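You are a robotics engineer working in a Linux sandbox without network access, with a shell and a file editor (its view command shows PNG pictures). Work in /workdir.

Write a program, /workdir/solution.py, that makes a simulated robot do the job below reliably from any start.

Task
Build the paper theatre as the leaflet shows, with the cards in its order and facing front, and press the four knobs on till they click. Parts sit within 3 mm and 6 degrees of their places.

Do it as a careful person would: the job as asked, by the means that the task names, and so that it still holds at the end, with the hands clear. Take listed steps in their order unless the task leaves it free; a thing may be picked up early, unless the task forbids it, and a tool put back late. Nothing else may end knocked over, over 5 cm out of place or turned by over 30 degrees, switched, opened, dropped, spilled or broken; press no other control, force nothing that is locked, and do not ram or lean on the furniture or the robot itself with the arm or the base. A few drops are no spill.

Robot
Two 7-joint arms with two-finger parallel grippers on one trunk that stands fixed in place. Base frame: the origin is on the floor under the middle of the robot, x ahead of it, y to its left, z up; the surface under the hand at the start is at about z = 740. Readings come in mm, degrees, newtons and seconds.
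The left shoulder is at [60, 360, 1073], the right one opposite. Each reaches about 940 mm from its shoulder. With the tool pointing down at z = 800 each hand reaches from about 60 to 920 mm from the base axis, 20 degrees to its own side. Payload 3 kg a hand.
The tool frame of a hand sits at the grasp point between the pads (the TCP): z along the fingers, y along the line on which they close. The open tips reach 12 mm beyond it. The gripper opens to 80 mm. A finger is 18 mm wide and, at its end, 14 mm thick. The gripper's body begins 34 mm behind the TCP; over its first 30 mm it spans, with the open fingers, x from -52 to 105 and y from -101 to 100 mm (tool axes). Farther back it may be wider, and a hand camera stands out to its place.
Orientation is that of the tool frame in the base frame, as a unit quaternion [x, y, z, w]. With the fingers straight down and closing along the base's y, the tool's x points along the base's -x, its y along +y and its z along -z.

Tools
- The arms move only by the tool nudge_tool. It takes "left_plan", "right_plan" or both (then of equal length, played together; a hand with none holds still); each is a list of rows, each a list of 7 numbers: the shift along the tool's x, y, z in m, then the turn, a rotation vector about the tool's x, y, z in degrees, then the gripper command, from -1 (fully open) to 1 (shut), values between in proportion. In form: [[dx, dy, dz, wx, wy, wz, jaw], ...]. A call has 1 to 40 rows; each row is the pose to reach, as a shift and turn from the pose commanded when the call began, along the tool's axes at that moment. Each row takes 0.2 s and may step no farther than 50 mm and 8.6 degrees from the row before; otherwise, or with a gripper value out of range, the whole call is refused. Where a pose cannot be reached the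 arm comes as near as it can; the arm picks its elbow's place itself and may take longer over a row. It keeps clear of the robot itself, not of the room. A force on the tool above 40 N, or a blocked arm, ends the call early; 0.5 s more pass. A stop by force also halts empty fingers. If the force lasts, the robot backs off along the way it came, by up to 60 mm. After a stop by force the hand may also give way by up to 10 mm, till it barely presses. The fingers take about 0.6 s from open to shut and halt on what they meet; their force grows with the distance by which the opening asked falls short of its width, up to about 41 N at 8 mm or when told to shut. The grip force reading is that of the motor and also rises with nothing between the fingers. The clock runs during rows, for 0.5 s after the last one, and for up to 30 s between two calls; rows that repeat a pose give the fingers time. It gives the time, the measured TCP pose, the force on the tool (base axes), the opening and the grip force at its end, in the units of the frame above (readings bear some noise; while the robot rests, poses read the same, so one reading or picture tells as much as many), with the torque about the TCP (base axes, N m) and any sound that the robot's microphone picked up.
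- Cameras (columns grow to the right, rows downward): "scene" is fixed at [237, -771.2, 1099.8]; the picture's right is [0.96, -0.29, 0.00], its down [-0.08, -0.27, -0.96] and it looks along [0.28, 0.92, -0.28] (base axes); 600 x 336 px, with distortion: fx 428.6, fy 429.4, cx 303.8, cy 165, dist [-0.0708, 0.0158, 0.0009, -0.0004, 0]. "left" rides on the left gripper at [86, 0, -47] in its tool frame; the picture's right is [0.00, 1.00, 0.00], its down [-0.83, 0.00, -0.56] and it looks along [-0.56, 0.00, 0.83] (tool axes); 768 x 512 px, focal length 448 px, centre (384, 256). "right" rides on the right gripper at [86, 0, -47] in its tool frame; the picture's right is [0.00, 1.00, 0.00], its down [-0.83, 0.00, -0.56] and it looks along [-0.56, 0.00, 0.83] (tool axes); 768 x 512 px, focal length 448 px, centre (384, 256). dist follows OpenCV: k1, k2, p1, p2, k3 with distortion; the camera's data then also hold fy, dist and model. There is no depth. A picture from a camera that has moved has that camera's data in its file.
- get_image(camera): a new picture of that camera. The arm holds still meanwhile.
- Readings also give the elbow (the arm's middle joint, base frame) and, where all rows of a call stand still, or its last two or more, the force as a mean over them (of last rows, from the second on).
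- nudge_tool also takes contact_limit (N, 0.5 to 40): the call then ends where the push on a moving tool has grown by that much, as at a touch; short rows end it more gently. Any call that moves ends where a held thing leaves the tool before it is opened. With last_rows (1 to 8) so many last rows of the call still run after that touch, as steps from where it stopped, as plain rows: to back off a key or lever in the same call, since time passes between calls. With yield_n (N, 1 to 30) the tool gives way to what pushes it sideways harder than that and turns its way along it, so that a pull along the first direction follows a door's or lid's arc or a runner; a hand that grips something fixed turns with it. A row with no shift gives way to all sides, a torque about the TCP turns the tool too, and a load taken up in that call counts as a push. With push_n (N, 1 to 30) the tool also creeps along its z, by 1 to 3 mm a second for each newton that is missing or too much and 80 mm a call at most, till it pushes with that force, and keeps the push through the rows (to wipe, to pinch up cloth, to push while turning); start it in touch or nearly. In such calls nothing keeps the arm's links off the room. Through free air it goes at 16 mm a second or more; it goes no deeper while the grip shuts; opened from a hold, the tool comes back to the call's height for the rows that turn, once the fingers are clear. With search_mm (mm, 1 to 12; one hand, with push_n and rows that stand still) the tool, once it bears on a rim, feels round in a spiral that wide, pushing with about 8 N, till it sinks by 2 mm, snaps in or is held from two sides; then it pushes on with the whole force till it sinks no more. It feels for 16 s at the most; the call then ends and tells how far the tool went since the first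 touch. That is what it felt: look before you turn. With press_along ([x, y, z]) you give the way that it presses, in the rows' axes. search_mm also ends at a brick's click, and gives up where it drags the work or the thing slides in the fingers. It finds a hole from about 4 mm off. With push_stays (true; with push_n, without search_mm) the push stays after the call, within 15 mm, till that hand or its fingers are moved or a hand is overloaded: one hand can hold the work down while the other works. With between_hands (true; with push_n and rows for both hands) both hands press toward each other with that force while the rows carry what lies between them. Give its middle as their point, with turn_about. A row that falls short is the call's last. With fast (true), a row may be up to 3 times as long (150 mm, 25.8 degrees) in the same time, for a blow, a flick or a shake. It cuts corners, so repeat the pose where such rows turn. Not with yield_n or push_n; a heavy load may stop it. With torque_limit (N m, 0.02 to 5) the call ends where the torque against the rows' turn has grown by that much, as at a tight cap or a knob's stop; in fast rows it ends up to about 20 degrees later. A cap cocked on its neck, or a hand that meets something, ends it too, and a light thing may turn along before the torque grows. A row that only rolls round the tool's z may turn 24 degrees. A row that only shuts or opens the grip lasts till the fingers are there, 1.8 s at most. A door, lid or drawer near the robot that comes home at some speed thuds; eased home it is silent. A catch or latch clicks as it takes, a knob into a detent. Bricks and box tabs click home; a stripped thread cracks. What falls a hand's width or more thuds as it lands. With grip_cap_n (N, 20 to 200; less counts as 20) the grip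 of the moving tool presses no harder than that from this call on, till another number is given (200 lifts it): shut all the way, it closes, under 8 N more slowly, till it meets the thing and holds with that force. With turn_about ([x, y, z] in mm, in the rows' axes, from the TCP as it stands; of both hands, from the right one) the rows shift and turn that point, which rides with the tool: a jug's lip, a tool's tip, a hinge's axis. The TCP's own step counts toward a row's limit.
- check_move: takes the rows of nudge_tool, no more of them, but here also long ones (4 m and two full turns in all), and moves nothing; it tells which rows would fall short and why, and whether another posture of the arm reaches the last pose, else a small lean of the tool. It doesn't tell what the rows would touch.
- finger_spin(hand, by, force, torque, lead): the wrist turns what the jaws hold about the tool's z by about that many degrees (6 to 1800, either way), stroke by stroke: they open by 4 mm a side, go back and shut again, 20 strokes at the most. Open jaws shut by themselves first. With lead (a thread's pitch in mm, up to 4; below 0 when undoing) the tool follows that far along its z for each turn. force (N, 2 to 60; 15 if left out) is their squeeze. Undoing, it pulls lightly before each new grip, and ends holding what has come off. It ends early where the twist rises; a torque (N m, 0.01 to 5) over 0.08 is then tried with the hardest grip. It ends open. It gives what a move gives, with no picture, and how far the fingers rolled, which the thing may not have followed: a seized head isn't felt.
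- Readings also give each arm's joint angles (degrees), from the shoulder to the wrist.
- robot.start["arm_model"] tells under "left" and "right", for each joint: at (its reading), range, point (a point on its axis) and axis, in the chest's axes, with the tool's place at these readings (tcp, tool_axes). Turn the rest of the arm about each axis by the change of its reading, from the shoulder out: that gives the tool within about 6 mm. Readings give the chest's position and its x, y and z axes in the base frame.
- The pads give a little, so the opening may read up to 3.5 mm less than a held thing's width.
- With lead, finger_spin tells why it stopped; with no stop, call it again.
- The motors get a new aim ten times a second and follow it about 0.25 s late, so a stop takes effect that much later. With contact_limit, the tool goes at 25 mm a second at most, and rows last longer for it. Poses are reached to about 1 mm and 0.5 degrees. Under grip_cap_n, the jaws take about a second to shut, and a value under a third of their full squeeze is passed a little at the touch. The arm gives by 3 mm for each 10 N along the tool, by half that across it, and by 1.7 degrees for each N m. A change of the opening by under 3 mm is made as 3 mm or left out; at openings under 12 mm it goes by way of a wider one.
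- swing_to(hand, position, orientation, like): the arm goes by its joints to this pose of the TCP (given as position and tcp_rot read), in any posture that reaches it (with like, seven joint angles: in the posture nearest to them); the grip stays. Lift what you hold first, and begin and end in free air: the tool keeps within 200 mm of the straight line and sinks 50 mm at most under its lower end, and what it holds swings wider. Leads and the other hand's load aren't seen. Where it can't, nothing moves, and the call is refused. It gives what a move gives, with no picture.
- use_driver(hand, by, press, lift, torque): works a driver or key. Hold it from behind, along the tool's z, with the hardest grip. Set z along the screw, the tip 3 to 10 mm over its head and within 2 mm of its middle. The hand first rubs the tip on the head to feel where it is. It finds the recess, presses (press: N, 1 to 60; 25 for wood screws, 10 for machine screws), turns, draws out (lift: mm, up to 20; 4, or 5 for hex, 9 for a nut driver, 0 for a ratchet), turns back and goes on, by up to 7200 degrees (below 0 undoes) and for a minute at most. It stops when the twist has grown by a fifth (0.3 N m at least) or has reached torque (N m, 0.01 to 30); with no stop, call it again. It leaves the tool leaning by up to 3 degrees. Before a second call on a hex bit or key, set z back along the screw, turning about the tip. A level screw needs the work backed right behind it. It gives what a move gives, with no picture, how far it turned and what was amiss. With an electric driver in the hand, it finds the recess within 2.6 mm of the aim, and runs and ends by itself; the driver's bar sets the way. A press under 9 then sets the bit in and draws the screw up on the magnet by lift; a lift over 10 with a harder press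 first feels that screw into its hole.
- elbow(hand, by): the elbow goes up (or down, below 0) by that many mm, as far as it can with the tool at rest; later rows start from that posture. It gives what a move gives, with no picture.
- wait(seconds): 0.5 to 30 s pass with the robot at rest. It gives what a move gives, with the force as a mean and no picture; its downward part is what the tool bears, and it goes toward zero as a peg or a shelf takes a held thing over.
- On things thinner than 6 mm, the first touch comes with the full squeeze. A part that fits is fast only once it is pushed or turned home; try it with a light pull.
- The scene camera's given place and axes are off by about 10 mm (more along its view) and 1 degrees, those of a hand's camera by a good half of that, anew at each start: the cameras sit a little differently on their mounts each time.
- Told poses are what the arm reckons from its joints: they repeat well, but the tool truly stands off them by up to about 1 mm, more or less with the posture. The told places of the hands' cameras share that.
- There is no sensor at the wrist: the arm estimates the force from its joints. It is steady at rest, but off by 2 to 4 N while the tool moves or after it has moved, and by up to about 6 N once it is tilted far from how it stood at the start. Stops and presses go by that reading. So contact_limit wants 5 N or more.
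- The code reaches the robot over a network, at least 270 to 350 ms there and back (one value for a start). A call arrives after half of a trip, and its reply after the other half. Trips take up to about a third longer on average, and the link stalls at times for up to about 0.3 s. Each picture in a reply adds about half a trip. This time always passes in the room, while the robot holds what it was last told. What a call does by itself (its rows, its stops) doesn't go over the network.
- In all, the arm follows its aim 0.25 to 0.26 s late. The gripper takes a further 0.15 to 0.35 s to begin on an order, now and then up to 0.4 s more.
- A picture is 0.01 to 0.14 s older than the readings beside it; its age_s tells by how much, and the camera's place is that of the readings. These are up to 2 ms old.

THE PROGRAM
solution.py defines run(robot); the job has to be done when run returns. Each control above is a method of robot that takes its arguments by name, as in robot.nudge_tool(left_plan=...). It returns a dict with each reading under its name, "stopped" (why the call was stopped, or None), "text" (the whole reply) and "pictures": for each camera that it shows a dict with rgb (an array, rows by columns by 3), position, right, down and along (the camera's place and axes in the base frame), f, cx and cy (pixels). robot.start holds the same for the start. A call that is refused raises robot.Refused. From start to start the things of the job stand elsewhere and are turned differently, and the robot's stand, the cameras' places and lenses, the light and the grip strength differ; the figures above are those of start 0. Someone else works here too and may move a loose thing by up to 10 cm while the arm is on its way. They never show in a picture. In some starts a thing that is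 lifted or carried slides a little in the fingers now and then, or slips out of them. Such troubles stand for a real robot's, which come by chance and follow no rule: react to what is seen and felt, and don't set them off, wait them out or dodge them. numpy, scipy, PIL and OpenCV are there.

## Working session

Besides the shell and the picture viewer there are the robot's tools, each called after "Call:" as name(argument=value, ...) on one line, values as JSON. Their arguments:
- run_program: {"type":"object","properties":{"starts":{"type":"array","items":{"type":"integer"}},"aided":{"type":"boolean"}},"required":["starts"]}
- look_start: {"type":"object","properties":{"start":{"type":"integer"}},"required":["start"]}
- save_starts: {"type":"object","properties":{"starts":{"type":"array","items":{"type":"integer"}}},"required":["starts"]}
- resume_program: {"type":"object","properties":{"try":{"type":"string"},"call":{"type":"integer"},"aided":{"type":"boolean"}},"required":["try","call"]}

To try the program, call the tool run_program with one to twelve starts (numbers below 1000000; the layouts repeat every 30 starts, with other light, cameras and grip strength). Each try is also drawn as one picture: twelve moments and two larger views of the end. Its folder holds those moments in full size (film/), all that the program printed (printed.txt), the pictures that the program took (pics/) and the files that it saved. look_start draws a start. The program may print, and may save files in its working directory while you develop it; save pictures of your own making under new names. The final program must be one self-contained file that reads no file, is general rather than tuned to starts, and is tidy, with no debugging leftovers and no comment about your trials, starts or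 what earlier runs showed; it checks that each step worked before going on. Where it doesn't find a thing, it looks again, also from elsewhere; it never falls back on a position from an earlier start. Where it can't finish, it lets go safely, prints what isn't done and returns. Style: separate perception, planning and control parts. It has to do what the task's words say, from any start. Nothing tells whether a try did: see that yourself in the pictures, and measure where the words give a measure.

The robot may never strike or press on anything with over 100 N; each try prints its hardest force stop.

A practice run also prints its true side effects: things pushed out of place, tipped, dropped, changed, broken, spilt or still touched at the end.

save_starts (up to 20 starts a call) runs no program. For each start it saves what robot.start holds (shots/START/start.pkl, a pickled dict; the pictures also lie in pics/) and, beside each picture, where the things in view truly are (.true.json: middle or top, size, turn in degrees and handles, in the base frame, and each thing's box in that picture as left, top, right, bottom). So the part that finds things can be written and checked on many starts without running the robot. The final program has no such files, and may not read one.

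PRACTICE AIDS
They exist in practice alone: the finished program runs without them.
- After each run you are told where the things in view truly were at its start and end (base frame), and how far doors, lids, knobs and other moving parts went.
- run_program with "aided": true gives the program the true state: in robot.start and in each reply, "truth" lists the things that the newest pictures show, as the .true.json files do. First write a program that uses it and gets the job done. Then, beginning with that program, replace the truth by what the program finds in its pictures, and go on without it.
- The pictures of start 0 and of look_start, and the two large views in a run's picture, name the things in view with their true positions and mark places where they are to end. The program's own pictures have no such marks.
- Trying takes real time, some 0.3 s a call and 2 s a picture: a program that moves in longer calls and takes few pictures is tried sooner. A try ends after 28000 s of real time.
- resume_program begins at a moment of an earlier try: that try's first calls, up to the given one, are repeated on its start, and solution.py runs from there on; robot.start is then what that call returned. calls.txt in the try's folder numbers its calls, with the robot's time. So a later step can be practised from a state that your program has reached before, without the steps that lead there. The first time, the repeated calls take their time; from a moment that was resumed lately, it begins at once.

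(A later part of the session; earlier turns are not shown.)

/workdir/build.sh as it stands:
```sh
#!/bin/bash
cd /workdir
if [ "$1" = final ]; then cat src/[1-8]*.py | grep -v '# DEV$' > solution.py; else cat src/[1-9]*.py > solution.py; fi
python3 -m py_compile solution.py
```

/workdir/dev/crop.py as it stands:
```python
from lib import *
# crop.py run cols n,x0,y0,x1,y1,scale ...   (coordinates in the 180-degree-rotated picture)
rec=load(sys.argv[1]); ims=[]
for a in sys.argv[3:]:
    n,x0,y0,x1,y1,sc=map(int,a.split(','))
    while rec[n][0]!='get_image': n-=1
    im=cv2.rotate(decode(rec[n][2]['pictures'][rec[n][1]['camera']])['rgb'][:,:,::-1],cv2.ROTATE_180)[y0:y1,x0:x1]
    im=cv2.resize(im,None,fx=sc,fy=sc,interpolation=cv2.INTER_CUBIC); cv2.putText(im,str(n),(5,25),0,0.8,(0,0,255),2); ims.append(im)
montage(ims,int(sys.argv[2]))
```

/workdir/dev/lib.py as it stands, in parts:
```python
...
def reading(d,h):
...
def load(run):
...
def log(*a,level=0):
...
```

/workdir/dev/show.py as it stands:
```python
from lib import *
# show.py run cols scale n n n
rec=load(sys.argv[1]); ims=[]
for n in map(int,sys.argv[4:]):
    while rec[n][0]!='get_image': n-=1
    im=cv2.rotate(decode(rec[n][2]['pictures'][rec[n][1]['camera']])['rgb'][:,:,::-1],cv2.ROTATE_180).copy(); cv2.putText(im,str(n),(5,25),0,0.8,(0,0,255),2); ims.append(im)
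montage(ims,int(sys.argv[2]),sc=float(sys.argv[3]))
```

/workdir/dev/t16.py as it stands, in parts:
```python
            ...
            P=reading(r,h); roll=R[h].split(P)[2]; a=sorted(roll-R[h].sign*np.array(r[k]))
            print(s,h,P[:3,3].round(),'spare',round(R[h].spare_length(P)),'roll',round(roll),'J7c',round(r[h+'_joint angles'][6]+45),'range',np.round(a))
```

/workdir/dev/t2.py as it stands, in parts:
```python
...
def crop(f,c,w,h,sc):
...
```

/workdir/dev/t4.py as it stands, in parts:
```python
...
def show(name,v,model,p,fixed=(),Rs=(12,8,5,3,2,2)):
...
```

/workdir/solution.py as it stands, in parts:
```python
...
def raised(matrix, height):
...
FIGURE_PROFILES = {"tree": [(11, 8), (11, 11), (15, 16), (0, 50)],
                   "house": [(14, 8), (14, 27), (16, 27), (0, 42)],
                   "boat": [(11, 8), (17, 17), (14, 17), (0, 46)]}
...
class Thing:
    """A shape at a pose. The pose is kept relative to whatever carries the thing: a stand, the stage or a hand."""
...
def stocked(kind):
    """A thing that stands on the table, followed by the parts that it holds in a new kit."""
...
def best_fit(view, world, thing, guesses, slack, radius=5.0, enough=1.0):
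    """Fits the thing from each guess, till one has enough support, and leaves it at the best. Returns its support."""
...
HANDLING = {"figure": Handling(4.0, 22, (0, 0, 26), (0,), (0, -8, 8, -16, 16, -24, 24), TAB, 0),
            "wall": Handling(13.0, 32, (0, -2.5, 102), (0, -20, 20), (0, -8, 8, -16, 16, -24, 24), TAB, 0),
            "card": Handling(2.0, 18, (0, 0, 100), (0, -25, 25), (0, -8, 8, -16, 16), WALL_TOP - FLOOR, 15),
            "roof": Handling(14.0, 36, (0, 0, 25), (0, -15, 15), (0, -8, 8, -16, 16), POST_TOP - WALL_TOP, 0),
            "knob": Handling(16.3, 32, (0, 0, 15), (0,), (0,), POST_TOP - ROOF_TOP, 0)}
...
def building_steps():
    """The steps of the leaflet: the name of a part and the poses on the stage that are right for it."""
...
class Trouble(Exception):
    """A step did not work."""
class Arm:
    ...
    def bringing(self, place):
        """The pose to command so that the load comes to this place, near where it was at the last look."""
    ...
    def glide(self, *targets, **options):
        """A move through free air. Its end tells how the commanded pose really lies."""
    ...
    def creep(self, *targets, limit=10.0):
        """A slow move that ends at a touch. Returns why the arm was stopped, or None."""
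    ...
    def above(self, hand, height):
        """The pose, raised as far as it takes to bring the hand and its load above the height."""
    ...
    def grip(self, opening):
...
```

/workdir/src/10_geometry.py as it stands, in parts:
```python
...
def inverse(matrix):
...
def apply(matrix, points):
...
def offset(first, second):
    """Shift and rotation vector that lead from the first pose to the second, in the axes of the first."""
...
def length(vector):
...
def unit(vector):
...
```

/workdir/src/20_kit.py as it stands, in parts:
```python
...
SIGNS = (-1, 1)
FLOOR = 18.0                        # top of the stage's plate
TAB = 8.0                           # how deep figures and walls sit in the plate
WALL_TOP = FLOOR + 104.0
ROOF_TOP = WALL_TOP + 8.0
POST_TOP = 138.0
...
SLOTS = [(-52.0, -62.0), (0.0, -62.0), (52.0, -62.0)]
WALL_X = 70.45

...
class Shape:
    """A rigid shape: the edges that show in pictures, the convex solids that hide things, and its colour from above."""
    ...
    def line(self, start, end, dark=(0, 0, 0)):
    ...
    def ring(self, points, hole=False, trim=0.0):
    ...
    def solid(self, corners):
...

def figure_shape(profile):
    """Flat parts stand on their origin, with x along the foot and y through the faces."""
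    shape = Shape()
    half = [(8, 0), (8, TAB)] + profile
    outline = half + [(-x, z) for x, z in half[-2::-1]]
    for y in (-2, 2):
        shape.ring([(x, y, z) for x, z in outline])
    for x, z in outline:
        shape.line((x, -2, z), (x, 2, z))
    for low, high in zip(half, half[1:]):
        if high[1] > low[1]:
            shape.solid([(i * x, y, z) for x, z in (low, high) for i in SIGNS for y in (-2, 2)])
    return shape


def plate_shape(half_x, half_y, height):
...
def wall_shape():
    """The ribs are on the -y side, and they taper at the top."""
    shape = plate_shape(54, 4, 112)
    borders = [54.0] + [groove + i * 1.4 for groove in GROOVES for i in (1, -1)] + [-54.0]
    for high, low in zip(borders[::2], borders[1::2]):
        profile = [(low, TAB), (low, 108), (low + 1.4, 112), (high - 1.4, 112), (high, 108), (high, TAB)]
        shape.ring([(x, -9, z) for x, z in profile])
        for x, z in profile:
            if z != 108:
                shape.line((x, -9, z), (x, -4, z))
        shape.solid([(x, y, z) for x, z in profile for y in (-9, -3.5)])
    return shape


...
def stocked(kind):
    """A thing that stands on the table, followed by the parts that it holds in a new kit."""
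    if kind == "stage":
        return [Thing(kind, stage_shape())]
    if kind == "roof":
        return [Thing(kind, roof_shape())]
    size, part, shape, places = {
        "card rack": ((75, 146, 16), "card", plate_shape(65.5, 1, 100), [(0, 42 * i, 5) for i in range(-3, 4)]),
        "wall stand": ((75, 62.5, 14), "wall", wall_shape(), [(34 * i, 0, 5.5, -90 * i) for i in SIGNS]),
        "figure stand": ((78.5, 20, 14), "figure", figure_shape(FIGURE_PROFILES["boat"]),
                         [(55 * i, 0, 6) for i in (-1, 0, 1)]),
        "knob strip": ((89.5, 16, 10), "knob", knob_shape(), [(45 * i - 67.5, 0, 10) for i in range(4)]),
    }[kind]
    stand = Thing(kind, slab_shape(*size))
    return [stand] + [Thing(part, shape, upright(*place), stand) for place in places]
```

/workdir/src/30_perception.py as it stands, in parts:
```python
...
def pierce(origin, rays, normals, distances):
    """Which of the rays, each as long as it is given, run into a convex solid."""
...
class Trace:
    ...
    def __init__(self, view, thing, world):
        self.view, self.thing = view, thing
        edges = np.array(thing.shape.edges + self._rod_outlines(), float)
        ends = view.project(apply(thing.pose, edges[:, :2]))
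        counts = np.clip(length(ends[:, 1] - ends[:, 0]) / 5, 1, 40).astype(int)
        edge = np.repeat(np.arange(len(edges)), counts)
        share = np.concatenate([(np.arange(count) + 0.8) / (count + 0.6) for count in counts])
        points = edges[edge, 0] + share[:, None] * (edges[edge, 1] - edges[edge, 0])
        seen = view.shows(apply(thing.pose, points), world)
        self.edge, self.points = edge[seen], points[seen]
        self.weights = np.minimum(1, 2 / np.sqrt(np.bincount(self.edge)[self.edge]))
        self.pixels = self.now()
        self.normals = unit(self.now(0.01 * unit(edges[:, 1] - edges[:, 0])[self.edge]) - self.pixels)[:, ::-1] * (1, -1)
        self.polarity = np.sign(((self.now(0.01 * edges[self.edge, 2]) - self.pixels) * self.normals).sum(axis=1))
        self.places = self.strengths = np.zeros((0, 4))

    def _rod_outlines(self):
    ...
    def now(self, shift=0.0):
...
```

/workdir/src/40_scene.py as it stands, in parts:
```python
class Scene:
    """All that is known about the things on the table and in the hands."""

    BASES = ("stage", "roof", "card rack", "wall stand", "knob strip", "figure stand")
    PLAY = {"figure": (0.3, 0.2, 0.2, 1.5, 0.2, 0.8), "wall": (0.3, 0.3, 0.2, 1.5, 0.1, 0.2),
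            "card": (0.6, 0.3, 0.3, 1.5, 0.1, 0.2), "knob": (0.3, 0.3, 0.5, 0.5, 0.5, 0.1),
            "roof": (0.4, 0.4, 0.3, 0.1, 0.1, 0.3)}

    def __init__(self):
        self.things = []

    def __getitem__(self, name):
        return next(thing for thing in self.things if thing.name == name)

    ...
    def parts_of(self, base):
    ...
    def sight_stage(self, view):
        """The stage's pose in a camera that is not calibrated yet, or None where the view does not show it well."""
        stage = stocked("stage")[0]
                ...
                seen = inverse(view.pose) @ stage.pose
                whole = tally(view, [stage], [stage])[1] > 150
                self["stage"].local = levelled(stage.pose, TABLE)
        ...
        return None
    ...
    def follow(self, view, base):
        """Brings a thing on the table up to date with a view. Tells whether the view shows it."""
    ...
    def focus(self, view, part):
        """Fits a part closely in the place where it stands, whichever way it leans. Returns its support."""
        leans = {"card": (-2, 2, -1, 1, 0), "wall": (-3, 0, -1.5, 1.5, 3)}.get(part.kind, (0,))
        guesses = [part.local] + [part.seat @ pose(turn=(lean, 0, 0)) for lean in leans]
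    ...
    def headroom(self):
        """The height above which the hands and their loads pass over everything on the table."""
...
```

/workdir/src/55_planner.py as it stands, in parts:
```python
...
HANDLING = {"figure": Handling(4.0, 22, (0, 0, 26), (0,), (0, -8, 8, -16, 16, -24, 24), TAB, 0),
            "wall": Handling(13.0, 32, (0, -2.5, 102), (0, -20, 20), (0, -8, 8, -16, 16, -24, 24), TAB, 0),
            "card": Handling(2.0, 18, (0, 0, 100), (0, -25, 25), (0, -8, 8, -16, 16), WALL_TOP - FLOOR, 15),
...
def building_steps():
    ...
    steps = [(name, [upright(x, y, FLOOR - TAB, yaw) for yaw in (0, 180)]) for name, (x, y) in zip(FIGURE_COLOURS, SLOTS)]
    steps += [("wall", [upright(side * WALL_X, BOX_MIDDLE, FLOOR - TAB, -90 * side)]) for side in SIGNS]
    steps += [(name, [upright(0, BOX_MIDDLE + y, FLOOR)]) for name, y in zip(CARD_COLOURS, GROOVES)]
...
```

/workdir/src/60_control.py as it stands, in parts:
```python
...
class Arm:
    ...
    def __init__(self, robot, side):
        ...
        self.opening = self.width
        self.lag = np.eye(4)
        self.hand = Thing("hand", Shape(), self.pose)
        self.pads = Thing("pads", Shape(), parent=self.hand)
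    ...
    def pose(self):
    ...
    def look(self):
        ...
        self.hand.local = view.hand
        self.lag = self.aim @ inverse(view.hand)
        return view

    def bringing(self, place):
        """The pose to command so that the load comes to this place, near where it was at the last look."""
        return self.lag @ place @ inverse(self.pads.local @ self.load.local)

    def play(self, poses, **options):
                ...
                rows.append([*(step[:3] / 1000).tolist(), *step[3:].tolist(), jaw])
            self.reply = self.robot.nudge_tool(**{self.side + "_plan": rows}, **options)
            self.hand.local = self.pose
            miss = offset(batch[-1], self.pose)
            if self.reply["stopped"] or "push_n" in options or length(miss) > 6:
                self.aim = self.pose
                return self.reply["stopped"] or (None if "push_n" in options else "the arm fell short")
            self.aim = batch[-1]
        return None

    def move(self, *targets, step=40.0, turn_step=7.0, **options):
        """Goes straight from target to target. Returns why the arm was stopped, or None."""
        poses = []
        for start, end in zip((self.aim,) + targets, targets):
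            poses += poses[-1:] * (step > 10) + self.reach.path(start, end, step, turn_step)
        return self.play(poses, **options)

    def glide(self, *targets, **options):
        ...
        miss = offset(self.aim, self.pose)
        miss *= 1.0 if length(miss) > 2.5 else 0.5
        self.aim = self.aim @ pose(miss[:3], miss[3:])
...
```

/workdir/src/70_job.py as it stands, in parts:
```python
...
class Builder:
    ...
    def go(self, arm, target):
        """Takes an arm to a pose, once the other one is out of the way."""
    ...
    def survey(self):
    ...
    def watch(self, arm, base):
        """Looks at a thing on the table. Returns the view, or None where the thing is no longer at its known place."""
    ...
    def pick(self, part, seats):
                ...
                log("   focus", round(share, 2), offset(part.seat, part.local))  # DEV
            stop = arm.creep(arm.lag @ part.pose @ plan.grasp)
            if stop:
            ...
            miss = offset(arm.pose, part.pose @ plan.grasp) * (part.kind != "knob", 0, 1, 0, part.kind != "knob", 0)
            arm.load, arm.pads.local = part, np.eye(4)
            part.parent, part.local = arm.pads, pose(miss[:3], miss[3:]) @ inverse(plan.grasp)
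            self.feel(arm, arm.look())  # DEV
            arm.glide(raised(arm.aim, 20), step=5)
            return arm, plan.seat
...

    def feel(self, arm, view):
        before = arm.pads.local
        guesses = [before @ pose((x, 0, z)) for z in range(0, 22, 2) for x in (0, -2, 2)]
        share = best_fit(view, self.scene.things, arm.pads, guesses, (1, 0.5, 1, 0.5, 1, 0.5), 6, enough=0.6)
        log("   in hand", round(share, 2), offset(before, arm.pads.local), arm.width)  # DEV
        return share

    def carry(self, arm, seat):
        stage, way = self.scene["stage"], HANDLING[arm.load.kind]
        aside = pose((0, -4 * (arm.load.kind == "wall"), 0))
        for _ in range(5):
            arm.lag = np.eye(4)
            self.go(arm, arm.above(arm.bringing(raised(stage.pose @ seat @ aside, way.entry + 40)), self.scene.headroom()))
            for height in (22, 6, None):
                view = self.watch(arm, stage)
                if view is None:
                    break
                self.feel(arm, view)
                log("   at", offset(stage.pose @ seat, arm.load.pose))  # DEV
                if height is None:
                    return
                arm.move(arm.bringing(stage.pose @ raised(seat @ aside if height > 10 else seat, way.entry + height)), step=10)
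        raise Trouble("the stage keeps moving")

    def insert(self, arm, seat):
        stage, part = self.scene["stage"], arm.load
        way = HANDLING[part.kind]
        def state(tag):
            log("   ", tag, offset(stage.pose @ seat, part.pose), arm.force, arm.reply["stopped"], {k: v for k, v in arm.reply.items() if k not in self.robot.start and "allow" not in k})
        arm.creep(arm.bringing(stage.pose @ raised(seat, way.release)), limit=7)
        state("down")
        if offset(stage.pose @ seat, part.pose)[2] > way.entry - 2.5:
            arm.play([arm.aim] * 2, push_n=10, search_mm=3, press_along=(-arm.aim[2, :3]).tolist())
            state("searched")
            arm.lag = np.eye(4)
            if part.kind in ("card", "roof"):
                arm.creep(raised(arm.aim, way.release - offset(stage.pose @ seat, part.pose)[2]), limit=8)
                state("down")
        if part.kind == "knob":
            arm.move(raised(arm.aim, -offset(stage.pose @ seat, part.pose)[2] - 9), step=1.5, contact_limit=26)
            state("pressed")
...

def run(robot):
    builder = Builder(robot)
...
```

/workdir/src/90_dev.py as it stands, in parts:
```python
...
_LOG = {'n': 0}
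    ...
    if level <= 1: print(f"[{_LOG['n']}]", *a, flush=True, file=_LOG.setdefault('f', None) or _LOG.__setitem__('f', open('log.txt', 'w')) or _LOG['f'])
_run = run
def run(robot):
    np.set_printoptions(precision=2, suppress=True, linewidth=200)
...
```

View /tmp/m.png

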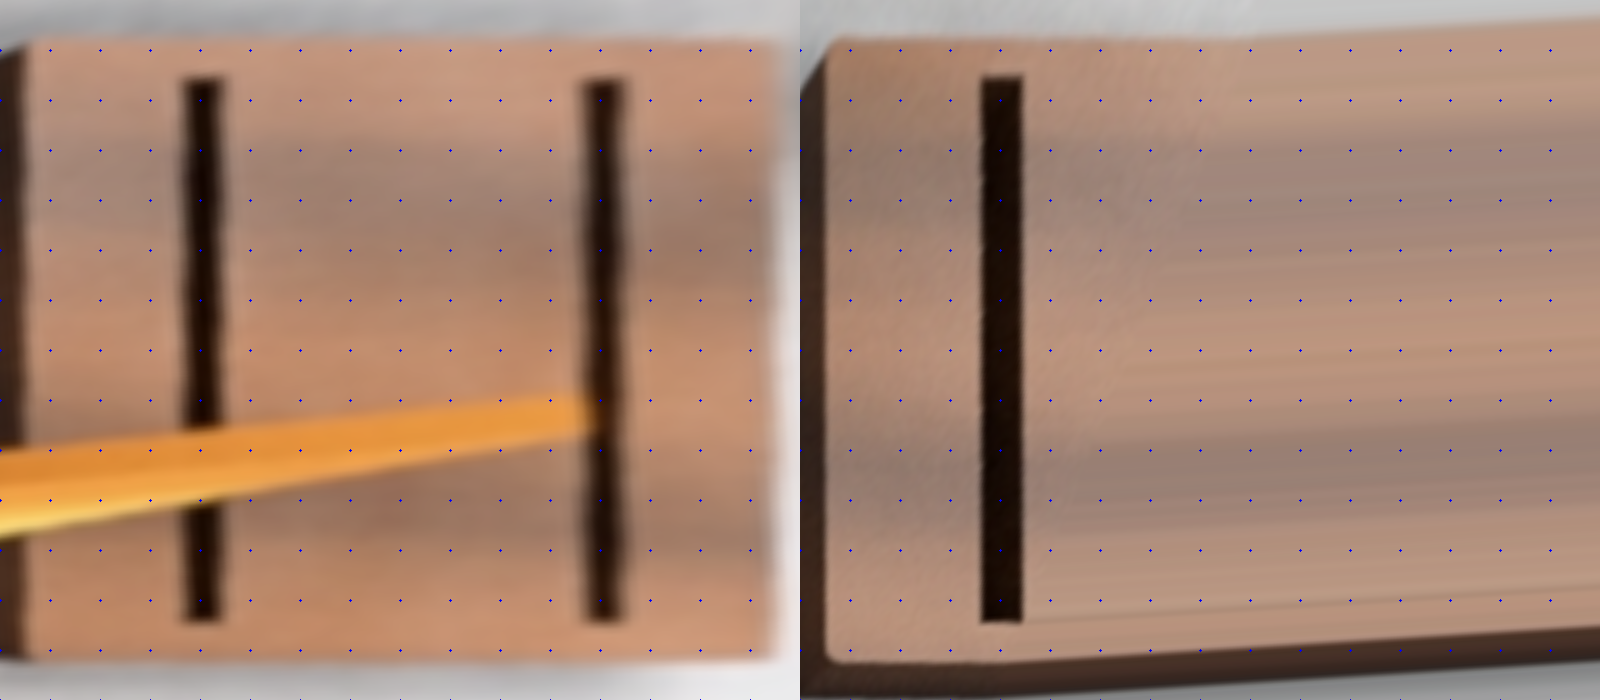

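```bash
cd /workdir/dev
cat > t18.py <<'EOF'
from lib import *
rec=load(sys.argv[1]); lo,hi=int(sys.argv[2]),int(sys.argv[3])
cmd={h:reading(rec[0][2],h) for h in('left','right')}; last=rec[0][2]
for i,(n,kw,r) in enumerate(rec):
    if n!='nudge_tool': continue
    h='left' if 'left_plan' in kw else 'right'; row=np.array(kw[h+'_plan'][-1]); prev=cmd[h]
    cmd[h]=cmd[h]@pose(row[:3]*1000,row[3:6]); P=reading(r,h); e=offset(cmd[h],P); R=cmd[h][:3,:3]
    if lo<=i<=hi: print(i,h[0],len(kw[h+'_plan']),'mv',(cmd[h][:3,3]-prev[:3,3]).round(1),'err',(R@e[:3]).round(1),(R@e[3:]).round(2),'dq',np.subtract(r[h+'_joint angles'],last[h+'_joint angles']).round(1),'STOP' if r['stopped'] else '')
    if r['stopped'] or 'push_n' in kw: cmd[h]=P
    last=r
EOF
python3 t18.py 010_start9 31 50 | sed 's/  */ /g'; python3 t18.py 010_start9 100 148 | sed 's/  */ /g'
```

```text
31 r 19 mv [-117.1 168.7 65.4] err [ 0.4 0. -1. ] [0.07 0.01 0.01] dq [ 22.9 2.6 -8. -16.1 19.4 12. 121.9] 
33 r 10 mv [ -80.8 -102.3 -118.7] err [-0.1 0.3 -0.7] [0.18 0.15 0.18] dq [ 2.4 -15.9 -6.5 39.8 3.3 -23. 55.7] 
35 r 19 mv [ 47. -73.4 -51.7] err [-0.7 0.3 0.1] [-0.15 0.04 0.1 ] dq [ -27.5 2.1 15.9 10.3 23. -16.7 -151.6] 
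37 r 6 mv [ -0.2 -1.2 -91.5] err [-0. 0.6 0.2] [0.04 0.17 0.14] dq [ 2.7 13.1 -3.1 -0.1 -4.1 -12.6 0.3] 
39 r 10 mv [ 0.4 -1.1 -49.6] err [-0.5 0.1 -0.1] [-0.03 0.11 0.34] dq [ 3. 7.3 -3.3 -0.9 -2.3 -7.7 1. ] 
40 r 1 mv [0. 0. 0.] err [-0.4 0.1 -0.2] [-0.03 0.18 -0.14] dq [ 0.2 0. -0.1 0.1 0.2 -0.3 0.4] 
42 r 5 mv [-0. -0. 20.] err [-0.2 0.1 0.1] [-0.03 0.18 -0.14] dq [-1. -3.2 1.1 0.9 0.4 2.2 0.3] 
43 r 12 mv [ 80.1 55.8 130.5] err [ 0.3 -0.2 -0.8] [ 0.05 -0.04 0.13] dq [ 2.2 -5.1 -1.5 -19.3 -5.5 23.2 10.8] 
45 r 12 mv [ 0.9 -0. -117.8] err [-0.2 0.2 -0.6] [ 0.09 -0.2 0.19] dq [ 3. 13.6 -3.4 -1.4 -4.2 -11.5 0.6] 
47 r 2 mv [ 0.5 -0.2 -16.3] err [-0.1 -0.1 -0.7] [ 0.24 -0.09 0.35] dq [ 1. 2.1 -1.1 -1.1 -0.9 -0.4 0.6] 
49 r 3 mv [ -0. 0.2 -14.1] err [-0.3 0.3 9.4] [0.63 0.11 0.04] dq [ 0.9 0.5 -0.8 -0.7 -0.4 0.6 1. ] STOP
50 r 2 mv [0. 0. 0.] err [-1.9 -1.4 -8.1] [ 0.08 -0.26 0.13] dq [ 0.1 0.7 -0.2 0.4 -0.5 -1.4 0. ] STOP
101 r 5 mv [ 0.1 -0. 20. ] err [ 5.1 2.3 -3. ] [0.12 0.05 0.95] dq [ 0.2 -2. -0.2 0.1 -0.4 2. 0.3] 
102 r 20 mv [-73.9 330.2 134. ] err [-2. 1.4 -3.5] [-0.18 -0.39 1.31] dq [ 21. -0.1 8.5 -21.2 -5.6 20.9 27. ] 
104 r 12 mv [ 1. 0.1 -117.5] err [-1.7 0.8 -2.6] [-0.07 0.06 1.08] dq [ -0.1 8.1 -0.1 4.2 -0.1 -12. 0.3] 
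106 r 2 mv [ 1. 4.1 -17.2] err [-1.4 1.3 -3.2] [-0.06 -0.35 1.21] dq [ 0.4 2.1 -0.2 -0.9 -0.4 -1.5 0.1] 
108 r 3 mv [ -0.6 -0.3 -13. ] err [-0.9 1.3 2.6] [-0.24 -0.41 1.17] dq [ 0. 0.7 -0.1 -0.1 -0.1 -0.4 0.2] STOP
109 r 2 mv [0. 0. 0.] err [-1.3 3.4 -9.4] [ 0.11 0.11 -0.8 ] dq [ 0.3 1.1 0. -0.3 0.2 -0.8 1. ] 
111 r 1 mv [0. 0. 0.] err [-0. -0.1 -0.1] [ 0.11 -0.11 -0. ] dq [ 0. -0.1 0. 0.1 0. -0.2 -0.1] 
112 r 5 mv [ 0. 0. 70.] err [ 0.4 -0.7 -3.7] [ 0.12 -0.11 0.57] dq [-0.3 -5.6 0.4 -0.6 0.2 6.3 -0.6] 
114 r 12 mv [ 70.4 -401.7 2.1] err [ 6.8 0.3 -4.3] [ 0.19 -0. 1.02] dq [-26.5 -12.5 -8.4 20.8 1.8 -8.4 -30.9] 
116 r 3 mv [ -2.7 -5. -34.6] err [ 6.1 0.4 -4.4] [0.28 0.1 0.6 ] dq [-0.3 2.9 0. 1.1 0.3 -3.5 0.3] 
118 r 8 mv [ 1.1 -0.1 -35.4] err [ 7.1 0.7 -4.7] [ 0.06 -0.01 0.79] dq [-0.1 3.6 0.1 0.3 -0.2 -4.8 0. ] 
119 r 1 mv [0. 0. 0.] err [ 7. 0.8 -4.5] [ 0.05 -0.13 0.79] dq [ 0.1 0. -0.1 0. 0. 0. 0. ] 
121 r 5 mv [-0. 0.1 20. ] err [ 6.7 0.5 -4.5] [ 0.06 -0.01 0.79] dq [ 0. -2.2 0. 0.2 -0.2 2. -0.1] 
122 r 18 mv [-73.3 275.4 132.9] err [ 3.2 -1. -4.3] [ 0.16 -0.11 0.94] dq [ 16.7 -11.2 9.1 -3.9 -1.9 14.9 22.5] 
124 r 12 mv [ 0.1 -0.6 -119.5] err [ 2.3 -0.3 -4.3] [-0.1 -0.1 0.69] dq [ 0.4 9.6 -0.5 4.2 -1.1 -13.7 1.2] 
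126 r 2 mv [ 1.2 -4. -14.6] err [ 2.6 -0.7 -3.8] [ 0.16 -0.23 0.77] dq [-0.7 1.2 0.1 0.5 0.3 -2.1 -1.2] 
128 r 3 mv [ -0.3 0.3 -14.6] err [ 3.3 -0.8 -4.1] [0.11 0.21 0.84] dq [ 0.1 1.8 -0.1 -0.6 -0.1 -0.6 0.1] 
130 r 1 mv [0. 0. 0.] err [ 3.3 -0.8 -3.8] [0.11 0.09 0.84] dq [ 0. -0.1 0. 0.1 0. -0.2 0. ] 
131 r 5 mv [ 0.1 0.2 70. ] err [ 2.7 -1. -4.1] [0.11 0.09 0.84] dq [-0.3 -6.8 0.5 -0.5 0.6 7.4 -0.3] 
133 r 16 mv [-258.6 -498.1 140.5] err [10.9 -3.9 -4.2] [0.13 0.14 0.62] dq [-29.7 -59. -28.7 44.5 -12. 12.9 -49.2] 
134 l 14 mv [ 349.6 -316.3 -147.1] err [-0.2 0. 2. ] [-0.32 0.22 0.08] dq [ 28.4 62.7 16.3 -51.7 -16.4 -10.9 -35.9] 
136 l 3 mv [ 0.7 -0.5 -45. ] err [-1.2 -0.3 1.7] [-0.29 -0.3 0.21] dq [ 0.9 4.3 -1.1 0.2 -1.6 -4.2 0.5] 
138 l 5 mv [ 1.6 0.1 -24.9] err [-0.4 0. 2. ] [-0.31 -0.04 -0.18] dq [ 0.6 3. -0.7 -1.3 -0.9 -1.1 -0.1] 
139 l 1 mv [0. 0. 0.] err [-0.3 -0.4 2.1] [-0.39 -0.12 -0.02] dq [ 0. 0. -0.1 0. 0. -0.2 0.2] 
141 l 5 mv [ 0. -0.1 20. ] err [-0.7 -0.4 1.1] [-0.31 -0.04 -0.18] dq [-0.4 -2. 0.7 0.3 0.7 1.9 -0.5] 
142 l 17 mv [ -57.2 -235.7 132.1] err [-1.4 -0.5 1.9] [-0.15 0. 0.11] dq [ 15.8 -4.6 6.9 -12. 2.8 17.3 16.4] 
144 l 2 mv [ 2.1 0.8 -17.7] err [-0.9 0.2 2.3] [-0.15 -0.12 0.07] dq [-1.4 1.6 1.5 0.5 -1.7 -1.7 0.7] 
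146 l 2 mv [ -0.5 -0. -17. ] err [-0.7 -0.7 1.9] [-0.41 -0.2 -0.06] dq [ 0.3 1.1 -0.4 0.9 -0.5 -1.8 0.3] 
148 l 20 mv [ 0.1 1. -95.9] err [-0.4 -1.4 91.8] [-1.38 -0.23 0.06] dq [ 0. 0.6 -0.1 0.1 0.1 -0.5 -0.1] STOP
```

```bash
cd /workdir && python3 - <<'EOF'
s=open('src/20_kit.py').read()
s=s.replace('''TAB = 8.0                           # how deep figures and walls sit in the plate
WALL_TOP = FLOOR + 104.0
''','''TAB = 8.0                           # how deep a figure sits in the plate
FOOT = 10.0                         # how deep a wall sits in it
WALL_LEAN = 2.8                     # a wall that nothing holds leans this far towards its ribs
WALL_TOP = FLOOR - FOOT + 112.0
''').replace("WALL_X = 70.45","WALL_X = 70.5")
a=s.index('def figure_shape'); b=s.index('    borders = [54.0]')
s=s[:a]+'''def flat_shape(half_outline, thickness):
    """Flat parts stand on their origin, with x along the foot and y through the faces."""
    shape = Shape()
    outline = half_outline + [(-x, z) for x, z in half_outline[::-1] if x]
    faces = (-thickness / 2, thickness / 2)
    for y in faces:
        shape.ring([(x, y, z) for x, z in outline])
    for x, z in outline:
        shape.line(*[(x, y, z) for y in faces])
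    for low, high in zip(half_outline, half_outline[1:]):
        if high[1] > low[1]:
            shape.solid([(i * x, y, z) for x, z in (low, high) for i in SIGNS for y in faces])
    return shape


def figure_shape(profile):
    return flat_shape([(6.8, 0), (8, 1.2), (8, TAB)] + profile, 4)


def card_shape():
    return flat_shape([(62.5, 0), (65.5, 5), (65.5, 100)], 2)


def wall_shape():
    """The ribs are on the -y side, and they taper at the top."""
    shape = flat_shape([(52, 0), (54, 2), (54, 112)], 8)
'''+s[b:]
s=s.replace("[(low, TAB), (low, 108)","[(low, FOOT), (low, 108)").replace("(high, 108), (high, TAB)]","(high, 108), (high, FOOT)]")
s=s.replace('((75, 146, 16), "card", plate_shape(65.5, 1, 100)','((75, 146, 17), "card", card_shape()').replace('((75, 62.5, 14), "wall", wall_shape(), [(34 * i, 0, 5.5,','((75, 62.5, 15), "wall", wall_shape(), [(40 * i, 0, 5,')
open('src/20_kit.py','w').write(s)

s=open('src/30_perception.py').read()
s=s.replace('''        self.weights = np.minimum(1, 2 / np.sqrt(np.bincount(self.edge)[self.edge]))
        self.pixels = self.now()
        self.normals = unit(self.now(0.01 * unit(edges[:, 1] - edges[:, 0])[self.edge]) - self.pixels)[:, ::-1] * (1, -1)
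        self.polarity = np.sign(((self.now(0.01 * edges[self.edge, 2]) - self.pixels) * self.normals).sum(axis=1))
        self.places = self.strengths = np.zeros((0, 4))
''','''        along = unit(edges[:, 1] - edges[:, 0])[self.edge]
        self.pixels = self.now()
        self.normals = unit(self.now(0.01 * along) - self.pixels)[:, ::-1] * (1, -1)
        self.polarity = np.sign(((self.now(0.01 * edges[self.edge, 2]) - self.pixels) * self.normals).sum(axis=1))
        self.weights = np.minimum(1, 2 / np.sqrt(np.bincount(self.edge)[self.edge]))
        self.weights[self._creases(along) & (self.polarity == 0)] *= 0.35
        self.places = self.strengths = np.zeros((0, 4))

    def _creases(self, along):
        """Which points have the thing itself on both of their sides in the picture. Such edges are often faint."""
        camera = apply(inverse(self.thing.pose), self.view.pose[:3, 3])
        rays = self.points - camera
        aside = 0.4 * unit(np.cross(rays, along))
        return np.all([np.any([pierce(camera, 3 * (rays + side * aside), *solid) for solid in self.thing.shape.solids], axis=0)
                       for side in SIGNS], axis=0)
''')
open('src/30_perception.py','w').write(s)

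s=open('src/40_scene.py').read()
s=s.replace('"wall": (-3, 0, -1.5, 1.5, 3)','"wall": (WALL_LEAN, 0, WALL_LEAN / 2)')
s=s.replace('"wall": (0.3, 0.3, 0.2, 1.5, 0.1, 0.2)','"wall": (0.15, 0.15, 0.1, 1.0, 0.05, 0.1)').replace('"card": (0.6, 0.3, 0.3, 1.5, 0.1, 0.2)','"card": (0.4, 0.2, 0.1, 1.0, 0.05, 0.15)').replace('"figure": (0.3, 0.2, 0.2, 1.5, 0.2, 0.8)','"figure": (0.15, 0.15, 0.1, 1.0, 0.05, 0.6)')
open('src/40_scene.py','w').write(s)

s=open('src/55_planner.py').read()
s=s.replace('(0, -20, 20), (0, -8, 8, -16, 16, -24, 24), TAB, 0)','(0, -20, 20), (0, -8, 8, -16, 16, -24, 24), FOOT, 0)').replace("BOX_MIDDLE, FLOOR - TAB, -90","BOX_MIDDLE, FLOOR - FOOT, -90")
open('src/55_planner.py','w').write(s)

s=open('src/60_control.py').read()
s=s.replace("        self.lag = np.eye(4)\n","")
s=s.replace("        self.lag = self.aim @ inverse(view.hand)\n","")
s=s.replace('''"""The pose to command so that the load comes to this place, near where it was at the last look."""
        return self.lag @ place''','''"""The pose of the hand that has its load at this place."""
        return place''')
a=s.index('            self.hand.local = self.pose\n            miss'); b=s.index('    def move(')
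s=s[:a]+'''            self.hand.local = self.pose
            if self.reply["stopped"] or length(offset(batch[-1], self.pose)) > 12:
                self.aim = self._nearest_on([self.aim] + batch) if "contact_limit" in options else self.pose
                return self.reply["stopped"] or "the arm fell short"
            self.aim = batch[-1]
        return None

    def _nearest_on(self, poses):
        """The pose on the way through these poses that is nearest to the hand."""
        steps = [(start, offset(start, end)) for start, end in zip(poses, poses[1:])]
        way = [start @ pose(share * step[:3], share * step[3:]) for start, step in steps for share in np.linspace(0, 1, 26)]
        reached = self.pose[:3, 3]
        return min(way, key=lambda hand: length(hand[:3, 3] - reached))

'''+s[b:]
s=s.replace("miss *= 1.0 if length(miss) > 2.5 else 0.5","miss *= 1.0 if length(miss) > 1.5 else 0.5")
open('src/60_control.py','w').write(s)
EOF
cd dev; python3 t14.py 2 13 23
```

```text
2 [(2, 0.14), (3, 0.35)] [] 2.3 9.5 [1.8, 1.9, 2.2, 1.4, 1.1, 2.8]
13 [(4, 0.52), (4, 0.23)] [] 2.5 9.9 [1.1, 2.4, 1.4, 3.1, 2.9, 2.1]
23 [(4, 0.47), (4, 0.61)] [] 1.9 8.6 [1.8, 2.4, 1.0, 3.4, 3.5, 2.1]
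```

```bash
cd /workdir && sed -i 's/\[stage\])\[1\] > 150/[stage])[1] > 110/' src/40_scene.py && python3 - <<'EOF'
s=open('src/70_job.py').read()
s=s.replace("arm.lag @ ","").replace("            arm.lag = np.eye(4)\n","")
s=s.replace("arm.load, arm.pads.local = part, np.eye(4)","arm.load, arm.pads.local, arm.pads.seat = part, np.eye(4), np.eye(4)")
s=s.replace("            self.feel(arm, arm.look())  # DEV\n","")
a=s.index('    def feel('); b=s.index('def run(robot)')
s=s[:a]+'''    def feel(self, arm, view):
        share = best_fit(view, self.scene.things, arm.pads, [arm.pads.seat], (0.7, 0.6, 0.7, 0.5, 0.3, 0.5), 6)
        log("   in hand", round(share, 2), offset(arm.pads.seat, arm.pads.local), arm.width)  # DEV
        return share

    def carry(self, arm, seat):
        stage, way = self.scene["stage"], HANDLING[arm.load.kind]
        aside = pose((0, -4 * (arm.load.kind == "wall"), 0))
        for _ in range(5):
            self.go(arm, arm.above(arm.bringing(raised(stage.pose @ seat @ aside, way.entry + 40)), self.scene.headroom()))
            for height in (9, None):
                view = self.watch(arm, stage)
                if view is None:
                    break
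                self.feel(arm, view)
                log("   at", offset(stage.pose @ seat, arm.load.pose))  # DEV
                if height is None:
                    return view
                arm.glide(arm.bringing(stage.pose @ raised(seat @ aside, way.entry + 22)),
                          arm.bringing(stage.pose @ raised(seat, way.entry + height)), step=10)
        raise Trouble("the stage keeps moving")

    def lower(self, arm, place, *ways, limit=7):
        """Lowers the load through poses relative to its place, till it is there or touches. Returns its height."""
        arm.creep(*[arm.bringing(place @ way) for way in ways], limit=limit)
        log("   lowered", offset(place, arm.load.pose), arm.force, bool(arm.reply["stopped"]), _extra(arm.reply))  # DEV
        return offset(place, arm.load.pose)[2]

    def slot_in(self, arm, place):
        way = HANDLING[arm.load.kind]
        slant, swing = (1.2, 1.7) if arm.load.kind == "wall" else (0.0, 0.9)
        slant = pose(turn=(0, slant * np.sign(place[:3, 0] @ arm.aim[:3, 0]), 0))
        height = self.lower(arm, place, raised(slant, way.entry + 3.5), slant)
        for _ in range(3):
            if height < 3.5:
                return True
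            rim = [place @ pose((0, 0, height + 98.3), (angle, 0, 0)) @ raised(slant, -100) for angle in (0, -swing, swing, 0)]
            arm.move(*map(arm.bringing, rim), step=2, turn_step=0.25)
            log("   rubbed", offset(place, arm.load.pose), arm.force, bool(arm.reply["stopped"]))  # DEV
            height = self.lower(arm, place, slant)
        return height < 3.5

    def slide_in(self, arm, place):
        way = HANDLING["card"]
        walls = [thing for thing in self.scene.parts_of(self.scene["stage"]) if thing.kind == "wall"]
        left, right = sorted(apply(inverse(place) @ wall.pose, (0, -4, 112))[0] for wall in walls)
        log("   walls", left, right)  # DEV
        ways = [((left + right) / 2, 3, 0)]
        if right - left < 128:
            ways = [(right - 64.3, 6, 2.5), (right - 64.3, -0.3, 2.5), (left + 64.6, -0.3, 2.5), (left + 64.3, -3, 0)]
        ways = [pose((x, 0, way.entry + z), (0, tilt, 0)) for x, z, tilt in ways + [(0, -8, 0)]]
        return self.lower(arm, place, *ways, raised(np.eye(4), way.release), limit=9) < way.release + 3

    def put_over(self, arm, place):
        way = HANDLING[arm.load.kind]
        height = self.lower(arm, place, raised(np.eye(4), way.entry + 3), np.eye(4), limit=8)
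        if arm.load.kind == "knob" and height < way.entry - 3:
            height = self.lower(arm, place, raised(np.eye(4), -10), limit=24)
        return height < 3

    def insert(self, arm, seat, view):
        stage, part = self.scene["stage"], arm.load
        way = HANDLING[part.kind]
        fitting = {"figure": self.slot_in, "wall": self.slot_in, "card": self.slide_in}.get(part.kind, self.put_over)
        if not fitting(arm, stage.pose @ seat):
            arm.look()
            raise Trouble(f"the {part.name} did not go in")
        arm.grip(way.opening)
        arm.load, part.parent = None, stage
        part.local = part.seat = seat
        arm.glide(arm.above(raised(arm.aim, 70), self.scene.headroom()), step=20)
        view = arm.look()
        for thing in self.scene.parts_of(stage):
            if thing.kind == "wall":
                thing.local = thing.seat @ pose(turn=(WALL_LEAN * (part.kind == "wall"), 0, 0))
        self.scene.follow(view, stage)
        log("   VERIFY", part.name, round(self.scene.focus(view, part), 2), offset(seat, part.local))

    def build(self):
        self.survey()
        stage = self.scene["stage"]
        for name, seats in building_steps():
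            if any(length(thing.seat[:3, 3] - seats[0][:3, 3]) < 1 for thing in self.scene.parts_of(stage)):
                continue
            _snapshot(self)  # DEV
            part = next(thing for thing in self.scene.things if thing.name == name and thing.parent is not stage)
            arm, seat = self.pick(part, seats)
            self.insert(arm, seat, self.carry(arm, seat))


'''+s[b:]
open('src/70_job.py','w').write(s)

s=open('src/90_dev.py').read()
s=s.replace("_run = run\n",'''def _extra(r):
    return {k: v for k, v in r.items() if not k.startswith(('left', 'right', 'chest', 'stopped', 'text', 'time', 'truth', 'pictures'))}
def _snapshot(b):
    T = b.scene.things
    st = {'things': [(t.kind, t.name, T.index(t.parent) if t.parent in T else None, t.local, t.seat) for t in T],
          'arms': {k: (a.eye.mounts, a.eye.correction, a.aim, a.opening) for k, a in b.arms.items()}}
    _pickle.dump(st, open(f"state_{_LOG['n']}.pkl", 'wb'))
def _restore(b, st):
    proto = {t.kind: t for k in Scene.BASES for t in stocked(k)}
    T = b.scene.things = [Thing(k, figure_shape(FIGURE_PROFILES[n]) if k == 'figure' else proto[k].shape, l, None, n) for k, n, p, l, s in st['things']]
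    for t, (k, n, p, l, s) in zip(T, st['things']): t.parent = None if p is None else T[p]; t.seat = s
    for k, a in b.arms.items(): a.eye.mounts, a.eye.correction, a.aim, a.opening = st['arms'][k]
_run = run
''')
open('src/90_dev.py','w').write(s)
open('build.sh','w').write('''#!/bin/bash
# ./build.sh | ./build.sh final | ./build.sh resume RUN CALL
cd /workdir
if [ "$1" = final ]; then cat src/[1-8]*.py | grep -v '# DEV$' > solution.py; else cat src/[1-9]*.py > solution.py; fi
if [ "$1" = resume ]; then python3 -c "
print('Builder.survey = lambda b: _restore(b, _pickle.loads(%r))' % open('runs/$2/state_$3.pkl','rb').read())" >> solution.py; fi
[ -n "$EXTRA" ] && cat $EXTRA >> solution.py
python3 -m py_compile solution.py
''')
EOF
./build.sh && echo ok
```

```text
ok
```

Call:
run_program(starts=[9,12,14,16], aided=true)

```text
start 9: the program ran to its end; ended at 111 s after 53 calls; force stops 0; side effects: theatre tree is still touched; picture: runs/011_start9/film.png
truly, at the start (base frame, mm): theatre stage middle [618.0, 5.0, 809.0], turned -89.0 degrees; side wall middle [712.0, -257.0, 801.0], turned -94.0 degrees; side wall middle [707.0, -326.0, 801.0], turned 86.0 degrees; sky card middle [733.0, 242.0, 795.0], turned -89.0 degrees; cloud card middle [527.0, 238.0, 795.0], turned -89.0 degrees; mountain card middle [651.0, 240.0, 795.0], turned -89.0 degrees; hill card middle [485.0, 237.0, 795.0], turned -89.0 degrees; lake card middle [611.0, 239.0, 795.0], turned -89.0 degrees; meadow card middle [691.0, 241.0, 795.0], turned -89.0 degrees; curtain card middle [569.0, 238.0, 795.0], turned -89.0 degrees; theatre roof middle [558.0, -263.0, 760.0], turned -95.0 degrees; tree figure middle [474.0, 3.0, 771.0], turned -85.0 degrees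; house figure middle [465.0, 113.0, 767.0], turned -85.0 degrees; boat figure middle [470.0, 58.0, 769.0], turned -85.0 degrees; roof knob middle [436.0, -163.0, 759.0], turned -86.0 degrees; roof knob middle [439.0, -208.0, 759.0], turned -86.0 degrees
truly, at the end (base frame, mm): theatre stage middle [618.0, 5.0, 809.0], turned -89.0 degrees; side wall middle [712.0, -257.0, 801.0], turned -94.0 degrees; side wall middle [707.0, -326.0, 801.0], turned 86.0 degrees; sky card middle [733.0, 242.0, 795.0], turned -89.0 degrees; cloud card middle [527.0, 238.0, 795.0], turned -89.0 degrees; mountain card middle [651.0, 240.0, 795.0], turned -89.0 degrees; hill card middle [485.0, 237.0, 795.0], turned -89.0 degrees; lake card middle [611.0, 239.0, 795.0], turned -89.0 degrees; meadow card middle [691.0, 241.0, 795.0], turned -89.0 degrees; curtain card middle [569.0, 238.0, 795.0], turned -89.0 degrees; theatre roof middle [558.0, -263.0, 760.0], turned -95.0 degrees; tree figure middle [555.0, 59.0, 783.0], turned -88.0 degrees; house figure middle [465.0, 113.0, 767.0], turned -86.0 degrees; boat figure middle [469.0, 58.0, 769.0], turned -85.0 degrees; roof knob middle [436.0, -163.0, 759.0], turned -86.0 degrees; roof knob middle [439.0, -208.0, 759.0], turned -86.0 degrees
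Not done: the tree did not go in
real 100 cpu 14

start 12: the program ran to its end; ended at 199 s after 89 calls; force stops 0; side effects: theatre boat is still touched; picture: runs/011_start12/film.png
truly, at the start (base frame, mm): theatre stage middle [603.0, 34.0, 809.0], turned -123.0 degrees; side wall middle [660.0, -150.0, 801.0], turned -90.0 degrees; side wall middle [659.0, -219.0, 801.0], turned 90.0 degrees; sky card middle [682.0, 258.0, 795.0], turned -97.0 degrees; cloud card middle [477.0, 283.0, 795.0], turned -97.0 degrees; mountain card middle [600.0, 268.0, 795.0], turned -97.0 degrees; hill card middle [435.0, 288.0, 795.0], turned -97.0 degrees; lake card middle [560.0, 273.0, 795.0], turned -97.0 degrees; meadow card middle [640.0, 263.0, 795.0], turned -97.0 degrees; curtain card middle [519.0, 278.0, 795.0], turned -97.0 degrees; theatre roof middle [502.0, -241.0, 760.0], turned -102.0 degrees; tree figure middle [421.0, -31.0, 771.0], turned -60.0 degrees; house figure middle [366.0, 64.0, 767.0], turned -60.0 degrees; boat figure middle [393.0, 17.0, 769.0], turned -60.0 degrees; roof knob middle [367.0, -154.0, 759.0], turned -90.0 degrees; roof knob middle [367.0, -199.0, 759.0], turned -90.0 degrees
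truly, at the end (base frame, mm): theatre stage middle [603.0, 35.0, 809.0], turned -123.0 degrees; side wall middle [660.0, -150.0, 801.0], turned -90.0 degrees; side wall middle [659.0, -219.0, 801.0], turned 90.0 degrees; cloud card middle [477.0, 283.0, 795.0], turned -97.0 degrees; hill card middle [435.0, 288.0, 795.0], turned -97.0 degrees; curtain card middle [519.0, 278.0, 795.0], turned -97.0 degrees; theatre roof middle [502.0, -241.0, 760.0], turned -102.0 degrees; tree figure middle [578.0, 113.0, 775.0], turned -123.0 degrees; house figure middle [551.0, 69.0, 771.0], turned -123.0 degrees; boat figure middle [523.0, 27.0, 781.0], turned -122.0 degrees; roof knob middle [367.0, -154.0, 759.0], turned -90.0 degrees; roof knob middle [367.0, -199.0, 759.0], turned -90.0 degrees; roof knob middle [367.0, -244.0, 759.0], turned -90.0 degrees; roof knob middle [366.0, -289.0, 759.0], turned -90.0 degrees; figure holder middle [392.0, 16.0, 747.0], turned -60.0 degrees; card holder middle [558.0, 273.0, 748.0], turned -97.0 degrees
Not done: the boat did not go in
real 179 cpu 15

start 14: the program ran to its end; ended at 117 s after 53 calls; force stops 0; side effects: theatre tree is still touched; picture: runs/011_start14/film.png
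truly, at the start (base frame, mm): theatre stage middle [622.0, 44.0, 809.0], turned -92.0 degrees; side wall middle [752.0, -164.0, 801.0], turned -80.0 degrees; side wall middle [764.0, -233.0, 801.0], turned 100.0 degrees; sky card middle [785.0, 273.0, 795.0], turned -87.0 degrees; cloud card middle [578.0, 264.0, 795.0], turned -87.0 degrees; mountain card middle [702.0, 270.0, 795.0], turned -87.0 degrees; hill card middle [536.0, 262.0, 795.0], turned -87.0 degrees; lake card middle [662.0, 268.0, 795.0], turned -87.0 degrees; meadow card middle [743.0, 271.0, 795.0], turned -87.0 degrees; curtain card middle [620.0, 266.0, 795.0], turned -87.0 degrees; theatre roof middle [577.0, -223.0, 760.0], turned -90.0 degrees; tree figure middle [451.0, 1.0, 771.0], turned -104.0 degrees; house figure middle [477.0, 108.0, 767.0], turned -104.0 degrees; boat figure middle [464.0, 54.0, 769.0], turned -104.0 degrees; roof knob middle [469.0, -103.0, 759.0], turned -89.0 degrees; roof knob middle [470.0, -148.0, 759.0], turned -89.0 degrees
truly, at the end (base frame, mm): theatre stage middle [622.0, 44.0, 809.0], turned -92.0 degrees; side wall middle [752.0, -164.0, 801.0], turned -80.0 degrees; side wall middle [764.0, -233.0, 801.0], turned 100.0 degrees; sky card middle [785.0, 273.0, 795.0], turned -87.0 degrees; cloud card middle [578.0, 264.0, 795.0], turned -87.0 degrees; mountain card middle [702.0, 270.0, 795.0], turned -87.0 degrees; hill card middle [536.0, 262.0, 795.0], turned -87.0 degrees; lake card middle [662.0, 268.0, 795.0], turned -87.0 degrees; meadow card middle [743.0, 271.0, 795.0], turned -87.0 degrees; curtain card middle [620.0, 266.0, 795.0], turned -87.0 degrees; theatre roof middle [577.0, -223.0, 760.0], turned -90.0 degrees; tree figure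 middle [563.0, 100.0, 783.0], turned -92.0 degrees; house figure middle [477.0, 108.0, 767.0], turned -104.0 degrees; boat figure middle [464.0, 54.0, 769.0], turned -104.0 degrees; roof knob middle [469.0, -103.0, 759.0], turned -89.0 degrees; roof knob middle [470.0, -148.0, 759.0], turned -89.0 degrees
Not done: the tree did not go in
real 104 cpu 15

start 16: the program ran to its end; ended at 129 s after 55 calls; force stops 0; side effects: theatre tree is still touched; picture: runs/011_start16/film.png
truly, at the start (base frame, mm): theatre stage middle [619.0, 16.0, 809.0], turned -98.0 degrees; side wall middle [656.0, -179.0, 801.0], turned -84.0 degrees; side wall middle [664.0, -249.0, 801.0], turned 96.0 degrees; sky card middle [664.0, 226.0, 795.0], turned -93.0 degrees; cloud card middle [458.0, 237.0, 795.0], turned -93.0 degrees; mountain card middle [582.0, 230.0, 795.0], turned -93.0 degrees; hill card middle [416.0, 240.0, 795.0], turned -93.0 degrees; lake card middle [542.0, 233.0, 795.0], turned -93.0 degrees; meadow card middle [622.0, 228.0, 795.0], turned -93.0 degrees; curtain card middle [500.0, 235.0, 795.0], turned -93.0 degrees; theatre roof middle [513.0, -202.0, 760.0], turned -91.0 degrees; tree figure middle [412.0, -38.0, 771.0], turned -79.0 degrees; house figure middle [390.0, 70.0, 767.0], turned -79.0 degrees; boat figure middle [401.0, 16.0, 769.0], turned -79.0 degrees; roof knob middle [399.0, -120.0, 759.0], turned -84.0 degrees; roof knob middle [404.0, -165.0, 759.0], turned -84.0 degrees
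truly, at the end (base frame, mm): theatre stage middle [619.0, 16.0, 809.0], turned -98.0 degrees; side wall middle [656.0, -179.0, 801.0], turned -84.0 degrees; side wall middle [664.0, -249.0, 801.0], turned 96.0 degrees; sky card middle [664.0, 226.0, 795.0], turned -93.0 degrees; cloud card middle [458.0, 237.0, 795.0], turned -93.0 degrees; mountain card middle [582.0, 230.0, 795.0], turned -93.0 degrees; hill card middle [416.0, 240.0, 795.0], turned -93.0 degrees; lake card middle [542.0, 233.0, 795.0], turned -93.0 degrees; meadow card middle [622.0, 228.0, 795.0], turned -93.0 degrees; curtain card middle [500.0, 235.0, 795.0], turned -93.0 degrees; theatre roof middle [513.0, -202.0, 760.0], turned -91.0 degrees; tree figure middle [564.0, 78.0, 783.0], turned -98.0 degrees; house figure middle [390.0, 70.0, 767.0], turned -79.0 degrees; boat figure middle [400.0, 16.0, 769.0], turned -79.0 degrees; roof knob middle [399.0, -120.0, 759.0], turned -84.0 degrees; roof knob middle [404.0, -165.0, 759.0], turned -84.0 degrees
Not done: the tree did not go in
real 112 cpu 14
```

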